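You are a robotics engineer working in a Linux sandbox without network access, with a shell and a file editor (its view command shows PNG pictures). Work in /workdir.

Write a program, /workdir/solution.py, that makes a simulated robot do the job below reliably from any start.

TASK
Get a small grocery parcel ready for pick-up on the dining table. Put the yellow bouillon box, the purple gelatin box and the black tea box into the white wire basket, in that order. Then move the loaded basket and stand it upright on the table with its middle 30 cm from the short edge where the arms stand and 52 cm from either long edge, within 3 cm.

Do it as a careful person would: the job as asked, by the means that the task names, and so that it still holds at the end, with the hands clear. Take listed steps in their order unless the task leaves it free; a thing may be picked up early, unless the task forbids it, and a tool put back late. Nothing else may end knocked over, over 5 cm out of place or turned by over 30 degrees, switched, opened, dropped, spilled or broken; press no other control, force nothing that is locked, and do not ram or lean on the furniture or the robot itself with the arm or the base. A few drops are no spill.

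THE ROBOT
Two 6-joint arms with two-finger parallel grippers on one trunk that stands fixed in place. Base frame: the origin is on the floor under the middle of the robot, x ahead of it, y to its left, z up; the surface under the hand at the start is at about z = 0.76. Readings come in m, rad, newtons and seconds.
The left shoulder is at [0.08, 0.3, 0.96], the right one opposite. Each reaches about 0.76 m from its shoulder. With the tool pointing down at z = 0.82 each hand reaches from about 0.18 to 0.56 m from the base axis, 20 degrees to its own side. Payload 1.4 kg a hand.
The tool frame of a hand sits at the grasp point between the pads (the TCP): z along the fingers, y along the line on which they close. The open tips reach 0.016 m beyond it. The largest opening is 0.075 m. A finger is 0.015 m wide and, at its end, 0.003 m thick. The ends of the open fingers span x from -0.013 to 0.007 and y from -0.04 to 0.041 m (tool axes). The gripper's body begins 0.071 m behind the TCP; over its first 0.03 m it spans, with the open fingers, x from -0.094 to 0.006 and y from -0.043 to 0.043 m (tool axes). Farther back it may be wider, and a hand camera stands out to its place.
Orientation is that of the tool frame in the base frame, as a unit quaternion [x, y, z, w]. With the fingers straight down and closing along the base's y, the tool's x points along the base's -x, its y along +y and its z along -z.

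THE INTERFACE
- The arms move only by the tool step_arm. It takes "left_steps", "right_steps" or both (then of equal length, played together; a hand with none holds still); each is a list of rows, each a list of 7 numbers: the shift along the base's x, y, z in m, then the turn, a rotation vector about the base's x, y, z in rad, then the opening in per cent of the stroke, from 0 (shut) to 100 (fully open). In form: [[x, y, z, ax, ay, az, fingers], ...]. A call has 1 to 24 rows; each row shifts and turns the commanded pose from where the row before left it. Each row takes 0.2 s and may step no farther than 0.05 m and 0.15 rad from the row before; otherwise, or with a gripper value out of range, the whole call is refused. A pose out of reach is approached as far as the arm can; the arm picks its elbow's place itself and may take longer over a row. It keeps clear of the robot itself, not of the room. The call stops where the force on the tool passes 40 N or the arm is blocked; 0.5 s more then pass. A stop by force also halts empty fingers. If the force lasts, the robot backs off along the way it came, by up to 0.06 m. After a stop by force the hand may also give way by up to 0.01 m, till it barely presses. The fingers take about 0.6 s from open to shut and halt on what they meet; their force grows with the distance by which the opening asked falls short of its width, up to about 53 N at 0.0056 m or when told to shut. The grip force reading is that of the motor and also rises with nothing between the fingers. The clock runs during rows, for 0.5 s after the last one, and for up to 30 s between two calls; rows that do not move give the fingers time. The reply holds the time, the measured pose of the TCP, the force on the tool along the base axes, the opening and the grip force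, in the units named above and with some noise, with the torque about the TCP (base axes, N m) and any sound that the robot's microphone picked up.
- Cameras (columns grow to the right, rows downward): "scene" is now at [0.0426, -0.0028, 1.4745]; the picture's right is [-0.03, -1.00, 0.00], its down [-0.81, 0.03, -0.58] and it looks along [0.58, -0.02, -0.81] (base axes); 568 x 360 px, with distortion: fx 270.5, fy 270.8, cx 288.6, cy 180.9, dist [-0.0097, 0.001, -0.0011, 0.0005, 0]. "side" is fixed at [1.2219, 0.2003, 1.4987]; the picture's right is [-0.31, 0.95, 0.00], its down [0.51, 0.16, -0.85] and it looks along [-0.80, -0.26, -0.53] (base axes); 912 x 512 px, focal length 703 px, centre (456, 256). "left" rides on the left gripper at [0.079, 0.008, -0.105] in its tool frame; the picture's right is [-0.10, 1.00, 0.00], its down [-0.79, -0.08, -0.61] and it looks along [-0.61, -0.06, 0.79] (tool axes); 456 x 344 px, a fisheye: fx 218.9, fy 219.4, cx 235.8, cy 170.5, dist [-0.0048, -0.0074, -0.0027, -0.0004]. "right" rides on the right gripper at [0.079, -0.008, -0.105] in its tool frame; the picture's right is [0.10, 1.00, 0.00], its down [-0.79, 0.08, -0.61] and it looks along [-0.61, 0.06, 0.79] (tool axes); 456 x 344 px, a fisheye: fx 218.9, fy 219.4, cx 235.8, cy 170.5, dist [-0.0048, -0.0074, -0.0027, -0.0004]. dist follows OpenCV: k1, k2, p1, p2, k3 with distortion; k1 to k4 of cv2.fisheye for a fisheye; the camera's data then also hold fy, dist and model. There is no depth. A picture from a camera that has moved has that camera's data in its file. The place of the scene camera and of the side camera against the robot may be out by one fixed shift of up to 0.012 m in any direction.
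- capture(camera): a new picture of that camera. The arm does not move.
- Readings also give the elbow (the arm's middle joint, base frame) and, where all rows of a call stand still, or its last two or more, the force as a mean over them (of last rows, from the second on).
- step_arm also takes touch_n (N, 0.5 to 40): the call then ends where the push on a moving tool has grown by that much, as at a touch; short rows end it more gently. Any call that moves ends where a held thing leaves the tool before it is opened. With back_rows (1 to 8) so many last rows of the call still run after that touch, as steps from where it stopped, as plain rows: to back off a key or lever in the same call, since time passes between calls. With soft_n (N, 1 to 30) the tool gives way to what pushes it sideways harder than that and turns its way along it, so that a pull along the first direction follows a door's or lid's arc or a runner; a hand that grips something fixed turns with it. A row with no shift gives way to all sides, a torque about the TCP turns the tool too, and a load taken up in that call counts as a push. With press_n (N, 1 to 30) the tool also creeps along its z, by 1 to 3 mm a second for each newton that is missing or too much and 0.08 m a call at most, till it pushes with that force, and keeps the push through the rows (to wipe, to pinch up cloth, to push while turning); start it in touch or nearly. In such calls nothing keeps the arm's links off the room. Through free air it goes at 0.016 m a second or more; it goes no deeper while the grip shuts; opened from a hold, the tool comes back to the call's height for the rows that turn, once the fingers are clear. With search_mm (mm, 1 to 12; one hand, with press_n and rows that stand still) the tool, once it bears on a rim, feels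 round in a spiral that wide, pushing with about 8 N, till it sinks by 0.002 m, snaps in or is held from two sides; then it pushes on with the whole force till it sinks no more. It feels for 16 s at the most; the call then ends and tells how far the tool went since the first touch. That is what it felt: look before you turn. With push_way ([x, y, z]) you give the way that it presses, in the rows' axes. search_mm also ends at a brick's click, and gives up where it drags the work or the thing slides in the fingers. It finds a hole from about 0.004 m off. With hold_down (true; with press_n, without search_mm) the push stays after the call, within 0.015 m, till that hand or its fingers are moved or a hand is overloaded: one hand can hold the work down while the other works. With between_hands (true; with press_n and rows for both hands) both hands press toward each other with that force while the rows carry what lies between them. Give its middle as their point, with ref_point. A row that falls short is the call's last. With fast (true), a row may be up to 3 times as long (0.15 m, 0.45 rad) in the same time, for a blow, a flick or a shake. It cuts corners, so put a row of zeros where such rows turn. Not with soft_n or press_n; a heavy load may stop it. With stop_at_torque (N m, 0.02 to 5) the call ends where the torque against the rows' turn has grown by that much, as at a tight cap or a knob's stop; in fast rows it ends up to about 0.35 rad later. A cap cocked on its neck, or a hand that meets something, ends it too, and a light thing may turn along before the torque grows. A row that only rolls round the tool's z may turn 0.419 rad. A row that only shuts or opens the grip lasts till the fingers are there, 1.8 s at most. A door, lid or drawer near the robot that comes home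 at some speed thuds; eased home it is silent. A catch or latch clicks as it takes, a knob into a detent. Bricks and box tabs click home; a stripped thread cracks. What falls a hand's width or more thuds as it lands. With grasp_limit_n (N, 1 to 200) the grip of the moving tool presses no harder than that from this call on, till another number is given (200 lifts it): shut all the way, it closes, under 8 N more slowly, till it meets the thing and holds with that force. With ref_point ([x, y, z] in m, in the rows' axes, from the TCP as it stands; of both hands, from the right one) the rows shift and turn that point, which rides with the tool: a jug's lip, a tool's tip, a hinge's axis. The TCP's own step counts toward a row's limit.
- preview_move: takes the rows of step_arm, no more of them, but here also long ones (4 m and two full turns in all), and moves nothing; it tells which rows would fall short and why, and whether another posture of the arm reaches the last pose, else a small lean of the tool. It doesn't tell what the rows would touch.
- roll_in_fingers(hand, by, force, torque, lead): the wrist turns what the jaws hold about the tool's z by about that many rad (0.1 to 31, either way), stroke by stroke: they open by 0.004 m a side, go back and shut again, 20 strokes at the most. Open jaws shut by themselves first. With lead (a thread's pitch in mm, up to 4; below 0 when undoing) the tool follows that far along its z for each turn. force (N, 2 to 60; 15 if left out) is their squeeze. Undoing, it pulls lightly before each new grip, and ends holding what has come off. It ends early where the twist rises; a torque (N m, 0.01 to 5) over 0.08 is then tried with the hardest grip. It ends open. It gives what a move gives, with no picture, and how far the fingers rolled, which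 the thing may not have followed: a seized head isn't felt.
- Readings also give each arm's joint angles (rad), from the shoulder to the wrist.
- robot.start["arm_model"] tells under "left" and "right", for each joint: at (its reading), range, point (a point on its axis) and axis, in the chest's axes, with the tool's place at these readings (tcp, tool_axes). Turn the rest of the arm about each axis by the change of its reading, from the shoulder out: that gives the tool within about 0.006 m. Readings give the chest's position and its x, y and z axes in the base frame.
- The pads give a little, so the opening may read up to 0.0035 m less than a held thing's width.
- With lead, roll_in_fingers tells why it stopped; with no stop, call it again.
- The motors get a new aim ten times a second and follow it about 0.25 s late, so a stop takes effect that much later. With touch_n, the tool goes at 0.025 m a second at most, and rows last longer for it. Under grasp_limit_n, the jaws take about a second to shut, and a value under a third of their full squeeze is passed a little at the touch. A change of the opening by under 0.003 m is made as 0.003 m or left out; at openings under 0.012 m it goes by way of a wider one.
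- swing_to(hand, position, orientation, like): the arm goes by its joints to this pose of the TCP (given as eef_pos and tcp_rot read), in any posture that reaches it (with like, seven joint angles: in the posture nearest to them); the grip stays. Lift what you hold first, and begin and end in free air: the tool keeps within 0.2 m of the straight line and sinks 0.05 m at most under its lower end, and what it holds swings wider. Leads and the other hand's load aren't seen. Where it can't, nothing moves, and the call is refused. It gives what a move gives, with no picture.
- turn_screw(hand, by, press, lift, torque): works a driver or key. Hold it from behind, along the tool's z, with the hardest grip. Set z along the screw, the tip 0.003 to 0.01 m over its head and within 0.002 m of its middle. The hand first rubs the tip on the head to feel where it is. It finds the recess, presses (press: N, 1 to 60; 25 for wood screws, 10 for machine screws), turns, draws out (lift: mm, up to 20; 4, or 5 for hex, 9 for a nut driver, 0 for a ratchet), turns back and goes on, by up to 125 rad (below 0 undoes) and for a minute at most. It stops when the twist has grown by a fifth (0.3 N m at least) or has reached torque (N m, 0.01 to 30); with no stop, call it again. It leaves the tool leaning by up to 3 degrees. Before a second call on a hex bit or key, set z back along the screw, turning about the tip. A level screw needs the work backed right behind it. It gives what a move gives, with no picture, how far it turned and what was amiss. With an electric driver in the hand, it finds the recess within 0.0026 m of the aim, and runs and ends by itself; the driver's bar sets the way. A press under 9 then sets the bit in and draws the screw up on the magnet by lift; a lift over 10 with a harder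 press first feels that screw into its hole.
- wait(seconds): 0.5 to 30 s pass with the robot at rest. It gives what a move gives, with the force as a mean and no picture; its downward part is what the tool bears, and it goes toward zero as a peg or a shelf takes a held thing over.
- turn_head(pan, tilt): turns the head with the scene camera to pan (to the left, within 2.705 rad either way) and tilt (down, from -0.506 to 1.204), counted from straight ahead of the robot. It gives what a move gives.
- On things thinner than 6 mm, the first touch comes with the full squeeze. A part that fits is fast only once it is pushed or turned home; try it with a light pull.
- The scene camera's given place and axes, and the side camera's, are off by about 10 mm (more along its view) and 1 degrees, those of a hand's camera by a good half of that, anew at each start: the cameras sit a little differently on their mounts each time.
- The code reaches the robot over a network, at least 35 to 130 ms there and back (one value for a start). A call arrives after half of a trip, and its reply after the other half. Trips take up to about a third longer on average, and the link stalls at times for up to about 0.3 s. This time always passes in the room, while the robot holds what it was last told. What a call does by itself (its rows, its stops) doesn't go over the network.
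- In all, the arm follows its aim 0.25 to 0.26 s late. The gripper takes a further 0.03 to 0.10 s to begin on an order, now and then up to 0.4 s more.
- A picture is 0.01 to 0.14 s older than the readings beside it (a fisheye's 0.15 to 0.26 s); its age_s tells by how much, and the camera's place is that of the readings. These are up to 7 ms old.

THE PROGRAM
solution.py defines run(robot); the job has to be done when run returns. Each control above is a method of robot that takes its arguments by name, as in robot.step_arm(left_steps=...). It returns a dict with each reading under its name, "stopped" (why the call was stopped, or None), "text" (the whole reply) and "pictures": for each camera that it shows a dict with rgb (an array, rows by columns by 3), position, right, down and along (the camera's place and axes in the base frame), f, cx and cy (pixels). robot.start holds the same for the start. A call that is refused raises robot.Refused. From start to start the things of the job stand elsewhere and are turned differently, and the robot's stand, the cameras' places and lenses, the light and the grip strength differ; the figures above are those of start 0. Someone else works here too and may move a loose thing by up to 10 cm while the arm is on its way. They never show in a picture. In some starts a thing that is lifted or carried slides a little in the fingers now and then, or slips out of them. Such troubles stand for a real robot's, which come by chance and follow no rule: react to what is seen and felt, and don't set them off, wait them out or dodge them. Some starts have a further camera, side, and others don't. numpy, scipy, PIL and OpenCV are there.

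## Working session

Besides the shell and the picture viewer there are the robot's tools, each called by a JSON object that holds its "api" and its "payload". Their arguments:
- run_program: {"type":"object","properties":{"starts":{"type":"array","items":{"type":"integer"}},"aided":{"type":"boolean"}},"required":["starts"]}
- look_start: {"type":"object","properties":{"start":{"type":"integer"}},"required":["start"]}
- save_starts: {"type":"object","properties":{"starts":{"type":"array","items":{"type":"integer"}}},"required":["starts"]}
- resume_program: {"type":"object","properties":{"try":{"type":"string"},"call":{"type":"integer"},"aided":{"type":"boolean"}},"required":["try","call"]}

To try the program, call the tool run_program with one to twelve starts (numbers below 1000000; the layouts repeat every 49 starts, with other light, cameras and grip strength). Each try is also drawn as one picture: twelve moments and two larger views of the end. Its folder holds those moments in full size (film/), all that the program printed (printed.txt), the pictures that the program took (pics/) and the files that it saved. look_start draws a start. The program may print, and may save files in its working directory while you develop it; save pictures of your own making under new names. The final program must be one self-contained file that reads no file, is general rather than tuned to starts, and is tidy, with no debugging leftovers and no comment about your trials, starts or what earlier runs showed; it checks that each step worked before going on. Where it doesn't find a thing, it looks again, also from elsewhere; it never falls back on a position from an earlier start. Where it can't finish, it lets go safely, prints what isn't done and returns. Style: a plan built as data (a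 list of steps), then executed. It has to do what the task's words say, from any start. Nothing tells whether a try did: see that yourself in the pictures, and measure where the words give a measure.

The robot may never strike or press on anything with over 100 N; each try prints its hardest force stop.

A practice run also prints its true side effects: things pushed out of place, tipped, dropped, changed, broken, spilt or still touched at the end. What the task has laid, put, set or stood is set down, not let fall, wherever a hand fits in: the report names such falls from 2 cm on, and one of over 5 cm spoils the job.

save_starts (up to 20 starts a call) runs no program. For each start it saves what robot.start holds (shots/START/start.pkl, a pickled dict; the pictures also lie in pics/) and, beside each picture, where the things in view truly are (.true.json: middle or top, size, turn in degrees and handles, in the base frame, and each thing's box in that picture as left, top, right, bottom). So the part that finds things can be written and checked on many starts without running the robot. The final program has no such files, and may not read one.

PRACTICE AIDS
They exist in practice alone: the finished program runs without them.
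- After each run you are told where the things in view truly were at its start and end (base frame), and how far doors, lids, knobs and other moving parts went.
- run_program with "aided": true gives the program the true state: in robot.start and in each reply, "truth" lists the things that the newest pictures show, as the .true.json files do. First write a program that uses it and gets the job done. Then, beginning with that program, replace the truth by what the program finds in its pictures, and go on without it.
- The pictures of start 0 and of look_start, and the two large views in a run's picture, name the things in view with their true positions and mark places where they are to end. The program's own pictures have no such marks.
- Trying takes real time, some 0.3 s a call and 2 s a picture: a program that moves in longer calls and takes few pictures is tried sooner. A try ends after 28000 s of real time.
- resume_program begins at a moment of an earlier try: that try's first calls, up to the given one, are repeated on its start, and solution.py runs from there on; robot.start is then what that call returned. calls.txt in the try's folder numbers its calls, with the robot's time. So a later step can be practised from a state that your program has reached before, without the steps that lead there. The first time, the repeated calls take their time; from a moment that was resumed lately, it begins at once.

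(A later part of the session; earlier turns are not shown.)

```bash
cd /workdir; ls; wc -l src/*.py *.py; cat src/a_geometry.py src/b_camera.py
```

```text
aid1.py
aid2.py
bp.npy
build_aid.sh
common.py
core.py
dog.py
draw.py
e1.py
e1_full.py
e2.py
e3.py
e4.py
fing.pkl
fitbasket.py
fitbasket2.py
fiterr.py
fiterr2.py
fithand.py
hand.pkl
kin.py
mock.py
mont.py
p1.py
p2.py
p3.py
pics
runs
shots
solution.py
src
start0
summ.py
t1.py
t2.py
t3.py
t4.py
t5.py
t6.py
t7.py
tex.pkl
v
vis.py
xlib.py
xlib2.py
   173 src/a_geometry.py
   321 src/b_camera.py
   184 src/d_space.py
   330 src/e_plans.py
   104 src/f_rig.py
   219 src/h_job.py
    23 aid1.py
    33 aid2.py
    26 common.py
  1112 core.py
    14 dog.py
     9 draw.py
    27 e1.py
    88 e1_full.py
    15 e2.py
    76 e3.py
    19 e4.py
    55 fitbasket.py
    43 fitbasket2.py
    18 fiterr.py
    18 fiterr2.py
    39 fithand.py
    37 kin.py
    38 mock.py
    11 mont.py
    21 p1.py
    22 p2.py
    12 p3.py
  1420 solution.py
    13 summ.py
    20 t1.py
    16 t2.py
    14 t3.py
    15 t4.py
    24 t5.py
    22 t6.py
    14 t7.py
    43 vis.py
    32 xlib.py
    68 xlib2.py
  4788 total
"""Pack three grocery boxes into a wire basket and stand the basket at its pick-up place.

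The basket's wires serve as a calibration target for the arms and cameras. Everything after
that is planned in the calibrated frame, checked against fresh pictures and planned anew
when a thing is not where it was. Lengths are in m, angles in rad, poses are 4 x 4 matrices.
"""
import functools
import itertools
from dataclasses import dataclass

import cv2
import numpy as np
from scipy import optimize
from scipy.spatial.transform import Rotation

# ---------------------------------------------------------------------------- geometry

TABLE_Z = 0.76
TABLE_LENGTH, TABLE_WIDTH = 2.04, 1.04
GOAL_FROM_EDGE = 0.3
UP = np.array([0.0, 0.0, 1.0])
RNG = np.random.default_rng(0)


def pose(position=(0, 0, 0), turn=(0, 0, 0)):
    """Pose(s) from position(s) and rotation vector(s)."""
    position, turn = np.broadcast_arrays(np.asarray(position, float), np.asarray(turn, float))
    out = np.zeros(position.shape[:-1] + (4, 4))
    out[..., :3, :3] = Rotation.from_rotvec(np.array(turn).reshape(-1, 3)).as_matrix().reshape(
        turn.shape + (3,))
    out[..., :3, 3] = position
    out[..., 3, 3] = 1
    return out


def flat_pose(x, y, yaw, z=TABLE_Z):
    """Level pose(s), on the table unless a height is given."""
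    x, y, yaw, z = np.broadcast_arrays(x, y, yaw, z)
    return pose(np.stack([x, y, z], -1), yaw[..., None] * UP)


def twist(frame):
    """Position and rotation vector of a pose, as six numbers."""
    return np.r_[frame[:3, 3], Rotation.from_matrix(frame[:3, :3]).as_rotvec()]


def inv(frame):
    return np.linalg.inv(frame)


def place(frame, points):
    """Points (..., n, 3) given in a frame, in the axes that the frame is given in."""
    return points @ np.swapaxes(frame[..., :3, :3], -1, -2) + frame[..., None, :3, 3]


def shifted(frame, by):
    out = np.array(frame)
    out[..., :3, 3] += by
    return out


def difference(start, end):
    """The shift and turn in the base's axes that lead from one pose to another."""
    return np.r_[end[:3, 3] - start[:3, 3], Rotation.from_matrix(end[:3, :3] @ start[:3, :3].T).as_rotvec()]


def moved(frame, step):
    """Pose(s) after such a shift and turn."""
    return pose(frame[..., :3, 3] + step[..., :3], step[..., 3:]) @ shifted(frame, -frame[..., :3, 3])


def between(start, end, count):
    """Poses on the straight way from one pose to another, both included."""
    return moved(start, np.linspace(0, 1, count)[:, None] * difference(start, end))


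def stride(start, end):
    """The length of that way; a turn counts as the path of a point 0.3 m off its axis."""
    step = difference(start, end)
    return max(norm(step[:3]), 0.3 * norm(step[3:]))


def yaw_of(frame):
    return np.arctan2(frame[..., 1, 0], frame[..., 0, 0])


def norm(vectors):
    return np.sqrt(np.einsum("...i,...i", vectors, vectors))


def wrap(angle, period=2 * np.pi):
    return (angle + period / 2) % period - period / 2


def lattice(*axes):
    """Every combination of the values, one row each."""
    return np.stack(np.meshgrid(*axes, indexing="ij"), -1).reshape(-1, len(axes))


def jacobian(function, x, step=1e-5):
    """Value and derivative of a vector function."""
    value = function(x)
    return value, np.stack([function(x + step * e) - value for e in np.eye(len(x))], -1) / step


# ---------------------------------------------------------------------------- arm kinematics

SIDE = {"left": 1.0, "right": -1.0}
ARM_BASE = {hand: np.array([0.06, 0.3 * side, 0.96]) for hand, side in SIDE.items()}
SHOULDER_OUT, UPPER_ARM, FOREARM, FOREARM_BEND, WRIST_LINK = 0.02, 0.264, 0.2522, 0.2402, 0.074
WRIST_TO_TCP = np.array([0.044, 0.0, 0.1662])
JOINT_LOW = np.array([-2.583, -1.536, 0.035, -1.536, 0.035, -2.059])
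JOINT_HIGH = np.array([3.019, 2.059, 3.054, 1.536, 3.107, 2.059])
HOME_JOINTS = np.array([0.0, 0.46, 1.62, 1.06, np.pi / 2, 0.0])


def forward(hand, joints):
    """Tool pose and the places of shoulder, elbow, wrist pitch joint and wrist centre."""
    side = SIDE[hand]
    base, upper, fore, pitch, yaw, roll = (joints[..., i, None] for i in range(6))
    out = np.cos(base) * [1, 0, 0] - side * np.sin(base) * [0, 1, 0]

    def link(angle):
        return np.sin(angle) * out + np.cos(angle) * UP

    pitch = upper + fore + pitch
    shoulder = ARM_BASE[hand] + SHOULDER_OUT * out
    elbow = shoulder + UPPER_ARM * link(upper)
    hinge = elbow + FOREARM * link(upper + fore - FOREARM_BEND)
    wrist = hinge + WRIST_LINK * link(pitch)
    z = link(pitch) * np.sin(yaw) - side * np.cross(UP, out) * np.cos(yaw)
    x = link(pitch + np.pi / 2)
    x = x * np.cos(roll) - side * np.cross(z, x) * np.sin(roll)
    tool = np.zeros(joints.shape[:-1] + (4, 4))
    tool[..., :3, :3] = np.stack([x, np.cross(z, x), z], -1)
    tool[..., :3, 3] = wrist + tool[..., :3, :3] @ WRIST_TO_TCP
    tool[..., 3, 3] = 1
    return tool, np.stack([shoulder, elbow, hinge, wrist], -2)


def inverse(hand, tool):
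    """Joint angles for tool pose(s); NaN where the arm is too short."""
    side = SIDE[hand]
    x, z = tool[..., :3, 0], tool[..., :3, 2]
    wrist = tool[..., :3, 3] - tool[..., :3, :3] @ WRIST_TO_TCP - ARM_BASE[hand]
    base = np.arctan2(wrist[..., 1], wrist[..., 0])
    out = np.stack([np.cos(base), np.sin(base), 0 * base], -1)
    pitch = np.arctan2((z * out).sum(-1), z[..., 2]) % (2 * np.pi)
    yaw = np.arccos(np.clip(-side * (z * np.cross(UP, out)).sum(-1), -1, 1))
    ahead = norm(wrist[..., :2]) - SHOULDER_OUT - WRIST_LINK * np.sin(pitch)
    height = wrist[..., 2] - WRIST_LINK * np.cos(pitch)
    cosine = (ahead ** 2 + height ** 2 - UPPER_ARM ** 2 - FOREARM ** 2) / (2 * UPPER_ARM * FOREARM)
    bend = np.arccos(np.where(np.abs(cosine) <= 1, cosine, np.nan))
    upper = np.arctan2(ahead, height) - np.arctan2(FOREARM * np.sin(bend),
                                                   UPPER_ARM + FOREARM * np.cos(bend))
    fore = bend + FOREARM_BEND
    x0 = out * np.cos(pitch)[..., None] - UP * np.sin(pitch)[..., None]
    roll = np.arctan2((x * np.cross(z, x0)).sum(-1), (x * x0).sum(-1))
    return np.stack([-side * base, upper, fore, pitch - upper - fore, yaw, -side * roll], -1)


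def within_limits(joints, margin=0.04):
    """Whether the joints are off their stops and the elbow is short of straight."""
    inside = (joints > JOINT_LOW + margin) & (joints < JOINT_HIGH - margin)
    return inside.all(-1) & (joints[..., 2] > FOREARM_BEND + 6 * margin)


def tool_pose(position, heading, tilt, roll=0.0):
    """Tool pointing down, swung up by tilt toward the heading and rolled about its own z."""
    heading, tilt, roll = (np.asarray(a, float)[..., None] for a in (heading, tilt, roll))
    return pose(position, heading * UP) @ pose(turn=(np.pi - tilt) * [0, 1, 0]) @ pose(turn=roll * UP)


# ---------------------------------------------------------------------------- pictures


def sample(image, pixels):
    """Bilinear values of an image at pixels (..., 2)."""
    flat = pixels.reshape(-1, 2).astype(np.float32)
    rows = np.vstack([flat, np.zeros((1024 - len(flat) % 1024, 2), np.float32)]).reshape(-1, 1024, 2)
    values = cv2.remap(image, rows, None, cv2.INTER_LINEAR, borderMode=cv2.BORDER_REPLICATE)
    return values.reshape(-1, *image.shape[2:])[:len(flat)].reshape(pixels.shape[:-1] + image.shape[2:])


def blur(image, sigma):
    return cv2.GaussianBlur(image.astype(np.float32), (0, 0), sigma)


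class View:
    """One picture with its lens, the pose it was given with and the pose it is believed to have."""

    def __init__(self, camera, picture, joints=None):
        self.camera, self.joints = camera, joints
        self.rgb = np.asarray(picture["rgb"], np.float32)
        self.gray = self.rgb.mean(2)
        axes = np.array([picture["right"], picture["down"], picture["along"]], float).T
        self.given = pose(picture["position"], Rotation.from_matrix(axes).as_rotvec())
        self.pose = self.given
        self.focal = np.array([picture["f"], picture.get("fy", picture["f"])])
        self.centre = np.array([picture["cx"], picture["cy"]])
        self.fisheye = picture.get("model") == "fisheye"
        self.dist = np.array(picture.get("dist", np.zeros(5)), float)
        self.free = np.ones(self.gray.shape, np.float32)

    def pixels(self, points):
        """Pixels of points in the camera's own axes, and whether they are in the picture."""
        x, y, z = np.moveaxis(points, -1, 0)
        k = self.dist
        if self.fisheye:
            radius = np.hypot(x, y) + 1e-9
            angle = np.arctan2(radius, z)
            scale = angle * np.polyval(np.r_[k[3::-1], 1], angle ** 2) / radius
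            u, v, inside = x * scale, y * scale, angle < 1.0
        else:
            x, y = x / np.maximum(z, 0.01), y / np.maximum(z, 0.01)
            r2 = x * x + y * y
            scale = np.polyval([k[4], k[1], k[0], 1], r2)
            u = x * scale + 2 * k[2] * x * y + k[3] * (r2 + 2 * x * x)
            v = y * scale + 2 * k[3] * x * y + k[2] * (r2 + 2 * y * y)
            inside = (z > 0.05) & (r2 < 2.5)
        pixels = np.stack([u, v], -1) * self.focal + self.centre
        return pixels, inside & ((pixels > 1) & (pixels < np.array(self.gray.shape[::-1]) - 2)).all(-1)

    def visible(self, points):
        """As pixels(), but a point that the robot hides counts as out of the picture."""
        pixels, inside = self.pixels(points)
        return pixels, inside & (sample(self.free, pixels) > 0.5)

    def project(self, points):
        """Pixels of points in the base frame, and whether they can be seen."""
        return self.visible((points - self.pose[:3, 3]) @ self.pose[:3, :3])

    def hide(self, corners):
        """Mark the convex body with these corners (base frame) as blocking the view."""
        corners = place(inv(self.pose), corners)
        points = ((corners[:, None] + corners) / 2).reshape(-1, 3)
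        points = points[points[:, 2] > (0.15 if self.fisheye else 0.45) * norm(points)]
        if len(points) > 2:
            hull = cv2.convexHull(np.round(self.pixels(points)[0]).astype(np.int32))
            cv2.fillConvexPoly(self.free, hull, 0.0)


MAP_STEP = 0.005
MAP_X, MAP_Y = np.arange(0.1, 1.15, MAP_STEP), np.arange(-0.85, 0.85, MAP_STEP)


def top_view(view, image, height):
    """An image of the view laid out on a level plane (rows x, columns y); zero where unseen."""
    pixels, seen = view.project(lattice(MAP_X, MAP_Y, [height]))
    return (sample(image, pixels) * seen).astype(np.float32).reshape(len(MAP_X), len(MAP_Y))


def peaks(score, count, spacing):
    """Indices of the highest values of a top view that lie some way apart."""
    size = 2 * int(spacing / MAP_STEP) + 1
    tops = np.argwhere((score >= cv2.dilate(score, np.ones((size, size), np.uint8))) & (score > 0))
    return tops[np.argsort(-score[tuple(tops.T)])[:count]]


# ---------------------------------------------------------------------------- the basket in a picture

# Basket frame: origin under its middle, y along its length.
BASKET_HALF = 0.1, 0.18
BASKET_CORNER, BASKET_FLOOR, BASKET_RIM = 0.025, 0.006, 0.154
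HANDLE_OUT, HANDLE_HALF, HANDLE_Z = 0.192, 0.05, 0.166
CROSS_WIRES, LONG_WIRES = np.linspace(-0.14, 0.1, 5), np.linspace(-0.07, 0.065, 4)


def basket_wires():
    """Points along the basket's wires, with the wire's direction and radius at each."""
    (a, b), wires = BASKET_HALF, []
    for s in (1, -1):
        for z in (0.004, BASKET_RIM):
            wires += [((s * a, -0.15, z), (s * a, 0.15, z), 0.003),
                      ((-0.07, s * b, z), (0.07, s * b, z), 0.003)]
        wires += [((-0.04, s * HANDLE_OUT, HANDLE_Z), (0.04, s * HANDLE_OUT, HANDLE_Z), 0.004)]
        wires += [((s * a, y, 0.02), (s * a, y, 0.145), 0.002) for y in CROSS_WIRES]
        wires += [((x, s * b, 0.02), (x, s * b, 0.145), 0.002) for x in LONG_WIRES]
    wires += [((-0.085, y, 0.001), (0.085, y, 0.001), 0.002) for y in CROSS_WIRES]
    wires += [((x, -0.165, 0.004), (x, 0.165, 0.004), 0.002) for x in LONG_WIRES]
    rows = []
    for start, end, radius in wires:
        run = np.subtract(end, start)
        count = round(norm(run) / 0.018)
        rows += [np.r_[start + run * (i + 0.5) / count, run / norm(run), radius] for i in range(count)]
    rows = np.array(rows)
    return rows[:, :3], rows[:, 3:6], rows[:, 6]


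WIRE_POINTS, WIRE_WAYS, WIRE_RADII = basket_wires()


@dataclass
class Sighting:
    """The basket's pose in a camera's axes, with the information that the picture holds on it."""
    pose: np.ndarray
    information: np.ndarray
    matched: int
    share: float

    @property
    def good(self):
        return self.matched >= 70 and self.share >= 0.45


def line_image(view):
    """High on thin white lines."""
    whiteness = blur(view.rgb.min(2), 0.7)
    size = 11 if view.fisheye else 7
    return np.clip(cv2.morphologyEx(whiteness, cv2.MORPH_TOPHAT, np.ones((size, size), np.uint8)) - 8, 0, 50)


def match_wires(view, basket, reach):
    """For each wire point, the middle of the nearest bright line across it."""
    points = place(basket, WIRE_POINTS)
    pixels, seen = view.visible(points)
    along = view.pixels(place(basket, WIRE_POINTS + 1e-3 * WIRE_WAYS))[0] - pixels
    along /= norm(along)[:, None] + 1e-9
    across = along[:, ::-1] * [-1, 1]
    half = np.maximum(WIRE_RADII * view.focal[0] / norm(points), 0.7)[:, None]
    steps = np.arange(-reach, reach + 0.1, 0.5)

    def profile(offset):
        at = pixels[:, None] + across[:, None] * (steps + offset)[..., None]
        return sum(sample(view.gray, at + along[:, None] * k) for k in (-1.5, 0, 1.5)) / 3

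    middle = sum(profile(k * half) for k in (-0.55, 0, 0.55)) / 3
    left, right = profile(half + 1.5), profile(-half - 1.5)
    ridge, contrast = middle - (left + right) / 2, middle - np.maximum(left, right)
    best = np.argmax(np.minimum(ridge, 2 * contrast) * (1 - 0.3 * (steps / reach) ** 2), 1)
    rows, best = np.arange(len(points)), np.clip(best, 1, len(steps) - 2)
    before, top, after = (ridge[rows, best + k] for k in (-1, 0, 1))
    offset = steps[best] + 0.5 * np.clip(
        (before - after) / (2 * np.minimum(before - 2 * top + after, -1e-3)), -1, 1)
    found = seen & (contrast[rows, best] > 10) & (np.abs(offset) < reach - 0.4)
    return pixels + across * offset[:, None], across, found, seen


def fit_basket(view, guess, spread):
    """Pull the wire model onto the picture from a guess (camera axes) with this covariance."""
    basket, stiffness = guess, np.linalg.inv(spread)
    for reach in (6, 6, 5, 4, 3, 3, 2, 2):
        target, across, found, seen = match_wires(view, basket, reach)
        if found.sum() < 20:
            return Sighting(guess, np.eye(6), 0, 0.0)

        def misses(x):
            pixels = view.pixels(place(basket @ pose(x[:3], x[3:]), WIRE_POINTS[found]))[0]
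            return ((pixels - target[found]) * across[found]).sum(1)

        for _ in range(2):
            error, slope = jacobian(misses, np.zeros(6))
            weighted = slope.T / (1 + (4 * error / reach) ** 2) / 0.6 ** 2
            step = -np.linalg.solve(weighted @ slope + stiffness,
                                    weighted @ error + stiffness @ twist(inv(guess) @ basket))
            basket = basket @ pose(step[:3], step[3:])
    matched = int((np.abs(error) < 0.7).sum())
    return Sighting(basket, weighted @ slope, matched, matched / max(seen.sum(), 1))


def best_sighting(view, guesses, spread):
    fits = [fit_basket(view, guess, spread) for guess in guesses]
    return max(fits, key=lambda fit: fit.matched * fit.share, default=Sighting(np.eye(4), np.eye(6), 0, 0.0))


def track_basket(view, expected, spread, rng):
    """Find the basket about an expected pose (camera axes) that is uncertain by this covariance."""
    fit = fit_basket(view, expected, 4 * spread)
    if fit.good and fit.share > 0.65:
        return fit
    draws = rng.multivariate_normal(np.zeros(6), 2 * spread, 6000)
    guesses = expected @ pose(draws[:, :3], draws[:, 3:])
    lines = line_image(view)
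    pixels, seen = view.visible(place(guesses, WIRE_POINTS[::3]))
    score = (sample(blur(lines, 2) - blur(lines, 7), pixels) * seen).sum(1)
    return best_sighting(view, [expected, *guesses[np.argsort(-score)[:12]]], 4 * spread)


def search_basket(view, spread):
    """Find the basket anywhere on the table, by its floor and rim in two top views."""
    lines, size = line_image(view), 45
    planes = []
    for height in (0.004, BASKET_RIM):
        top = top_view(view, lines, TABLE_Z + height)
        planes.append((blur(top, 1) - blur(top, 4), WIRE_POINTS[np.abs(WIRE_POINTS[:, 2] - height) < 0.004]))
    yaws, scores = np.radians(np.arange(-180, 180, 4)), []
    for yaw in yaws:
        scores.append(0)
        for top, points in planes:
            cells = np.round(place(flat_pose(0, 0, yaw), points)[:, :2] / MAP_STEP).astype(int) + size
            pattern = np.zeros((2 * size + 1, 2 * size + 1), np.float32)
            pattern[tuple(cells.T)] = len(points) ** -0.5
            scores[-1] = scores[-1] + cv2.filter2D(top, -1, pattern, borderType=cv2.BORDER_CONSTANT)
    scores = np.array(scores)
    guesses = [inv(view.pose) @ flat_pose(MAP_X[i], MAP_Y[j], yaws[scores[:, i, j].argmax()] + flip)
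               for i, j in peaks(scores.max(0), 5, 0.015) for flip in (0, np.pi)]
    return best_sighting(view, guesses, spread)


# ---------------------------------------------------------------------------- calibration


class Calibration:
    """A Kalman filter over the errors of the arms and cameras and the basket's place.

    Per arm: six joint offsets, a shift of the whole arm and the pose error of its camera.
    """
    PARTS = {"left": slice(0, 15), "right": slice(15, 30), "scene": slice(30, 36), "basket": slice(36, 39)}
    ARM_SIGMA = np.r_[np.radians([0.7, 0.6, 0.7, 3.5, 3.5, 3.5]), [0.005] * 3,
                      0.004, 0.004, 0.01, np.radians([0.6, 0.6, 0.4])]
    SCENE_SIGMA = np.r_[0.009, 0.009, 0.016, np.radians([1.0, 1.0, 0.7])]
    PICTURE_SIGMA = np.r_[[0.0008] * 3, np.radians([0.18] * 3)]

    def __init__(self):
        self.state = np.zeros(39)
        self.covariance = np.diag(np.r_[self.ARM_SIGMA, self.ARM_SIGMA, self.SCENE_SIGMA, 1, 1, 1] ** 2)
        self.rng = np.random.default_rng(0)

    def arm_errors(self, hand, state=None):
        """Joint offsets, and the shift that goes with them."""
        errors = (self.state if state is None else state)[self.PARTS[hand]]
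        at_home = forward(hand, np.array([HOME_JOINTS, HOME_JOINTS + errors[:6]]))[0][:, :3, 3]
        return errors[:6], errors[6:9] + at_home[0] - at_home[1]

    def tool(self, hand, joints, state=None):
        """The true tool pose at these joint readings."""
        offsets, shift = self.arm_errors(hand, state)
        return shifted(forward(hand, joints + offsets)[0], shift)

    def joints(self, hand, tool):
        """The joint readings at which the tool truly has this pose."""
        offsets, shift = self.arm_errors(hand)
        return inverse(hand, shifted(tool, -shift)) - offsets

    def camera(self, view, state=None):
        """The true pose of the camera that took a picture."""
        error = (self.state if state is None else state)[self.PARTS[view.camera]][-6:]
        mounted = view.given @ pose(error[:3], error[3:])
        if view.camera not in SIDE:
            return mounted
        return self.tool(view.camera, view.joints, state) @ inv(forward(view.camera, view.joints)[0]) @ mounted

    def basket(self, state=None):
        return flat_pose(*(self.state if state is None else state)[self.PARTS["basket"]])

    def loosen_basket(self, shift, turn):
        """Allow for the basket having moved by about this much."""
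        self.covariance[self.PARTS["basket"], self.PARTS["basket"]] += np.diag([shift, shift, turn]) ** 2

    def linearise(self, view, sighted, state):
        """Miss of the expected basket from a sighted one, its derivative, and the picture's own noise."""
        miss, slope = jacobian(lambda x: twist(inv(sighted) @ inv(self.camera(view, x)) @ self.basket(x)), state)
        wobble = jacobian(lambda x: twist(inv(sighted) @ pose(x[:3], x[3:]) @ sighted), np.zeros(6))[1]
        wobble = wobble * self.PICTURE_SIGMA * (1 if view.camera in SIDE else 0.3)
        return miss, slope, wobble @ wobble.T

    def absorb(self, view, sighting):
        """Update the filter with a sighting, unless it contradicts what is known."""
        state = self.state
        for _ in range(3):
            miss, slope, noise = self.linearise(view, sighting.pose, state)
            miss = miss + slope @ (self.state - state)
            total = slope @ self.covariance @ slope.T + noise + np.linalg.inv(sighting.information + np.eye(6))
            gain = self.covariance @ slope.T @ np.linalg.inv(total)
            state = self.state - gain @ miss
        self.surprise = miss @ np.linalg.solve(total, miss)
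        if self.surprise > 45:
            return False
        self.state = state
        self.covariance = self.covariance - gain @ total @ gain.T
        return True

    def track(self, view):
        """Learn from a picture that shows the basket where it is believed to be."""
        expected = inv(self.camera(view)) @ self.basket()
        _, slope, noise = self.linearise(view, expected, self.state)
        self.last = sighting = track_basket(view, expected, slope @ self.covariance @ slope.T + noise, self.rng)
        return sighting.good and self.absorb(view, sighting)

    def relocate(self, view):
        """Find the basket in a picture wherever it stands."""
        self.last = sighting = search_basket(view, np.diag([0.03, 0.03, 0.02, 0.03, 0.03, 0.1]) ** 2)
        if not sighting.good:
            return False
        before = self.state.copy(), self.covariance.copy()
        found = self.camera(view) @ sighting.pose
        self.state[self.PARTS["basket"]] = found[0, 3], found[1, 3], yaw_of(found)
        self.loosen_basket(0.2, 1.0)
        if self.absorb(view, sighting):
            return True
        self.state, self.covariance = before
        return False
```

```bash
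cd /workdir; cat src/d_space.py src/f_rig.py
```

```text
# ---------------------------------------------------------------------------- free space

MAX_GAP = 0.075
ROOM_HALF_WIDTH = TABLE_WIDTH / 2 + 0.12
SAFE, ROOMY = 0.007, 0.022

# Spheres (x, y, z, radius) in the tool frame; a finger's y is counted from its inner face.
FINGER_SPHERES = np.array([(x, r, z, r) for z, r, xs in (
    (0.013, 0.003, (0.003, -0.006)),
    (0.0, 0.004, (0.002, -0.008, -0.018)),
    (-0.018, 0.006, (0.0, -0.016, -0.033)),
    (-0.036, 0.009, (-0.003, -0.025, -0.046)),
    (-0.058, 0.013, (-0.007, -0.032, -0.057, -0.082))) for x in xs])
HAND_SPHERES = np.vstack([
    lattice([-0.008, -0.032, -0.056, -0.08], [-0.028, 0.0, 0.028], [-0.084], [0.017]),
    lattice([-0.044], [0.0], [-0.115, -0.14], [0.033]),
    lattice([0.0, 0.018, 0.036, 0.054, 0.07], [0.0], [-0.121], [0.007]),
    [(0.088, 0.0, -0.119, 0.021)]])
LINK_RADIUS = 0.045


def gripper_spheres(gap):
    """Centres (..., n, 3) and radii of the spheres that fill a gripper with this opening."""
    spheres = np.vstack([FINGER_SPHERES, FINGER_SPHERES * [1, -1, 1, 1], HAND_SPHERES])
    sides = np.repeat([0.5, -0.5, 0.0], [len(FINGER_SPHERES)] * 2 + [len(HAND_SPHERES)])
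    return spheres[:, :3] + np.multiply.outer(gap, sides)[..., None] * [0, 1, 0], spheres[:, 3]


def outside(*excess):
    """Signed distance from a cuboid, given how far a point exceeds its half size on each axis."""
    return np.sqrt(sum(np.maximum(e, 0) ** 2 for e in excess)) + np.minimum(functools.reduce(np.maximum, excess), 0)


def coordinates(frame, points):
    """The x, y and z of points (..., n, 3) in the axes of a frame."""
    frame = frame.astype(np.float32)
    turned = np.swapaxes(frame[..., :3, :3], -1, -2)
    return np.moveaxis(turned @ np.swapaxes(points.astype(np.float32), -1, -2) - turned @ frame[..., :3, 3:], -2, 0)


@dataclass
class Block:
    """A cuboid: the pose(s) of its middle and its size along those axes."""
    pose: np.ndarray
    size: np.ndarray

    @property
    def middle(self):
        return self.pose[..., :3, 3]

    def distance(self, points):
        return outside(*(np.abs(c) - float(half) for c, half in zip(coordinates(self.pose, points), self.size / 2)))

    def grid(self):
        return lattice(*(np.linspace(-1, 1, int(length / 0.026) + 2) for length in self.size))

    def footprint(self):
        """Points all over the underside."""
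        grid = self.grid()
        return place(self.pose, grid[grid[:, 2] == -1] * self.size / 2)

    def frame(self):
        """Points along the edges and over the underside."""
        grid = self.grid()
        return place(self.pose, grid[((np.abs(grid) == 1).sum(1) >= 2) | (grid[:, 2] == -1)] * self.size / 2)


TRUNK = [Block(pose((0.0, 0.0, 0.8)), np.array([0.32, 0.8, 0.26])),
         Block(pose((0.0, 0.0, 1.3)), np.array([0.12, 0.12, 0.8]))]


def beyond_wall(basket, points):
    """How far points are outside the basket's walls, seen from above; negative within them."""
    x, y, _ = np.abs(coordinates(basket, points))
    return outside(x - BASKET_HALF[0] + BASKET_CORNER, y - BASKET_HALF[1] + BASKET_CORNER) - BASKET_CORNER


def basket_distance(basket, points):
    """Distance from the basket's walls and handles."""
    x, y, z = np.abs(coordinates(basket, points))
    wall = outside(np.abs(beyond_wall(basket, points)), z - BASKET_RIM) - 0.003
    handle = outside(x - HANDLE_HALF, np.abs(y - HANDLE_OUT + 0.004), np.abs(z - HANDLE_Z + 0.004))
    return np.minimum(wall, handle - 0.009)


@dataclass
class Space:
    """What an arm has to keep clear of. The table's y runs across it, from the pick-up place."""
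    table: np.ndarray
    basket: np.ndarray
    blocks: list

    def plus(self, *blocks):
        return Space(self.table, self.basket, [*self.blocks, *blocks])

    def without_basket(self):
        return Space(self.table, None, self.blocks)

    def beside(self, points):
        """Distance from the things that stand on the table."""
        distance = np.ones(points.shape[:-1]) if self.basket is None else basket_distance(self.basket, points)
        return functools.reduce(np.minimum, [block.distance(points) for block in self.blocks], distance)

    def distance(self, points):
        """Distance from those things, from the table itself and from the room beside it."""
        room = ROOM_HALF_WIDTH - np.abs(coordinates(self.table, points)[1])
        return np.minimum(self.beside(points), np.minimum(points[..., 2] - TABLE_Z, room))

    def on_table(self, points):
        """How far points are within the table's edges."""
        x, y, _ = coordinates(self.table, points)
        return np.minimum(x + GOAL_FROM_EDGE, TABLE_WIDTH / 2 - np.abs(y))


class Arm:
    """One arm as the planner sees it. Joint angles are as they read, tool poses as they truly are."""

    def __init__(self, hand, calibration):
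        self.hand, self.calibration = hand, calibration

    def tool(self, joints):
        return self.calibration.tool(self.hand, joints)

    def joints(self, tool):
        return self.calibration.joints(self.hand, tool)

    def spheres(self, joints, gap, load=None):
        """Spheres that fill the forearm, the gripper and a block that it holds (tool frame)."""
        offsets, shift = self.calibration.arm_errors(self.hand)
        tool, links = forward(self.hand, joints + offsets)
        centres, radii = gripper_spheres(gap)
        blend = np.array([[0, 0.75, 0.25, 0], [0, 0.5, 0.5, 0], [0, 0.25, 0.75, 0], [0, 0, 1, 0], [0, 0, 0, 1]])
        parts = [(blend @ links, np.full(len(blend), LINK_RADIUS)), (place(tool, centres), radii)]
        if load is not None:
            points = load.frame()
            parts.append((place(tool, points), np.zeros(points.shape[-2])))
        return np.concatenate([part[0] for part in parts], -2) + shift, np.concatenate([part[1] for part in parts])

    def clearance(self, space, joints, gap, load=None):
        centres, radii = self.spheres(joints, gap, load)
        return (space.plus(*TRUNK).distance(centres) - radii).min(-1)

    def is_raised(self, joints, gap, load=None):
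        """Whether the whole hand is higher than anything on the table."""
        centres, radii = self.spheres(joints, gap, load)
        return (centres[..., 2] - radii).min(-1) > TABLE_Z + HANDLE_Z + ROOMY

    def route(self, space, start, goal, gap, load=None):
        """Waypoints in joint space from start to goal, or None: directly, or over two raised postures."""
        ends = np.array([start, goal])
        end_tools = self.tool(ends)[:, :3, 3]
        end_room = self.clearance(space, ends, gap, load) - 0.002

        def cost(a, b):
            """Length of straight moves, raised where they are tight and infinite where too tight."""
            length = norm((b - a) * [1.5, 1.5, 1.2, 0.8, 0.8, 0.5])
            joints = np.linspace(a, b, int(length.max() / 0.06) + 3)
            away = norm(self.tool(joints)[..., None, :3, 3] - end_tools)
            wanted = np.minimum((end_room + 0.12 * away).min(-1), ROOMY)
            room = self.clearance(space, joints, gap, load)
            tight = (wanted - room).max(0)
            blocked = (room < np.minimum(wanted, 1.5 * SAFE)).any(0)
            return np.where(blocked, np.inf, length + 100 * np.maximum(tight, 0))

        def exits(end):
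            """Raised postures that can be reached straight from an end, the cheapest first."""
            postures = end + RNG.normal(size=(5000, 6)) * [0.25, 0.4, 0.3, 0.35, 0.2, 0.3]
            postures = postures[within_limits(postures, 0.06)][:1500]
            postures = postures[self.is_raised(postures, gap, load)]
            postures = np.vstack([postures[np.argsort(norm(postures - end))[:90]], [end]])
            costs = cost(np.broadcast_to(end, postures.shape), postures)
            best = np.argsort(costs)[:min(8, np.isfinite(costs).sum())]
            return postures[best], costs[best]

        if cost(start, goal) < 1.5 * norm(goal - start) + 0.1:
            return [start, goal]
        (first, first_cost), (last, last_cost) = exits(start), exits(goal)
        if not len(first) or not len(last):
            return None
        i, j = lattice(np.arange(len(first)), np.arange(len(last))).T
        total = first_cost[i] + cost(first[i], last[j]) + last_cost[j]
        best = total.argmin()
        return [start, first[i[best]], last[j[best]], goal] if np.isfinite(total[best]) else None

# ---------------------------------------------------------------------------- moving

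PARKED = np.array([-0.5, -0.35, 1.85, 1.3, np.pi / 2, 0.0])
FRICTION = np.radians([0.17, 0.42, 0.42, 0.33, 0.33, 0.28])
MAX_SAG = np.radians(1.3)


class Trouble(Exception):
    """Something did not go as planned."""


class Rig:
    """The robot with its latest readings. It commands a little beyond its aim, for friction and sag."""

    def __init__(self, robot):
        self.robot, self.reading = robot, robot.start
        self.calibration = Calibration()
        self.arms = {hand: Arm(hand, self.calibration) for hand in SIDE}
        self.opening = dict.fromkeys(SIDE, MAX_GAP)
        self.command, self.aim, self.lead, self.sag = {}, {}, {}, {}
        self.start_afresh(SIDE)

    def start_afresh(self, hands):
        """Take note that the commanded poses are the measured ones."""
        for hand in hands:
            turn = Rotation.from_quat(self.reading[f"{hand}_tcp_rot"]).as_rotvec()
            self.command[hand] = pose(self.reading[f"{hand}_eef_pos"], turn)
            self.aim[hand], self.lead[hand], self.sag[hand] = self.joints(hand), np.zeros(6), np.zeros(6)

    def joints(self, hand):
        return np.delete(self.reading[f"{hand}_joint angles"], 2)

    def tool(self, hand):
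        return self.arms[hand].tool(self.joints(hand))

    def gap(self, hand):
        return self.reading[f"{hand}_finger_gap"]

    def miss(self, hand):
        """How far the hand is from where it is meant to be."""
        return norm((self.tool(hand) - self.arms[hand].tool(self.aim[hand]))[:3, 3])

    def step_to(self, hand, joints):
        self.lead[hand] = np.clip(self.lead[hand] + 2 * (joints - self.aim[hand]), -FRICTION, FRICTION)
        before, self.aim[hand] = self.command[hand], joints
        self.command[hand] = forward(hand, joints + self.lead[hand] + self.sag[hand])[0]
        return difference(before, self.command[hand])

    def follow(self, paths, **options):
        """Take the hands through postures, one a row, and raise Trouble if the robot stops short."""
        steps = np.array([[self.step_to(hand, joints) for joints in [*path, path[-1]]] for hand, path in paths.items()])
        parts = np.maximum(norm(steps[..., :3]) / 0.048, norm(steps[..., 3:]) / 0.14).max(0).astype(int) + 1
        steps = np.repeat(steps / parts[:, None], parts, 1)
        for first in range(0, parts.sum(), 24):
            rows = {f"{hand}_steps": [[*step, float(100 * self.opening[hand] / MAX_GAP)] for step in part.tolist()]
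                    for hand, part in zip(paths, steps[:, first:first + 24])}
            self.reading = self.robot.step_arm(**rows, **options)
            if self.reading["stopped"]:
                self.start_afresh(paths)
                raise Trouble(self.reading["stopped"])

    def travel(self, hand, waypoints, pace=0.03):
        """Go through waypoints in joint space, at no more than this many m a row."""
        path, self.sag[hand] = [], np.zeros(6)
        for start, end in zip(waypoints, waypoints[1:]):
            tools = forward(hand, np.linspace(start, end, 11))[0]
            count = 10 * max(map(stride, tools, tools[1:])) / pace
            path += list(np.linspace(start, end, int(count) + 2)[1:])
        self.follow({hand: path})

    def trace(self, tools):
        """Take the hands through true tool poses, one a row."""
        paths = {hand: self.arms[hand].joints(poses) for hand, poses in tools.items()}
        if not all(within_limits(path, 0.0).all() for path in paths.values()):
            raise Trouble("the way is out of reach")
        self.follow(paths)

    def glide(self, tools, pace=0.01):
        """Take each hand straight to its true pose."""
        starts = {hand: self.arms[hand].tool(self.aim[hand]) for hand in tools}
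        count = int(max(stride(starts[hand], tools[hand]) for hand in tools) / pace) + 2
        self.trace({hand: between(starts[hand], tools[hand], count)[1:] for hand in tools})

    def trim(self, hands, tolerance=0.0015):
        """Make up for what is left of sag and friction."""
        for _ in range(3):
            if max(map(self.miss, hands)) < tolerance:
                return
            for hand in hands:
                miss = self.aim[hand] - self.joints(hand)
                self.lead[hand] += miss
                self.sag[hand] = np.clip(self.sag[hand] + 0.8 * miss, -MAX_SAG, MAX_SAG)
            self.follow({hand: [self.aim[hand]] for hand in hands})

    def fingers(self, hands, opening, **options):
        self.opening.update(dict.fromkeys(hands, opening))
        self.follow({hand: [self.aim[hand]] for hand in hands}, **options)

    def picture(self, camera):
        picture = self.robot.capture(camera=camera)["pictures"][camera]
        view = View(camera, picture, self.joints(camera) if camera in SIDE else None)
        view.pose = self.calibration.camera(view)
        return view
```

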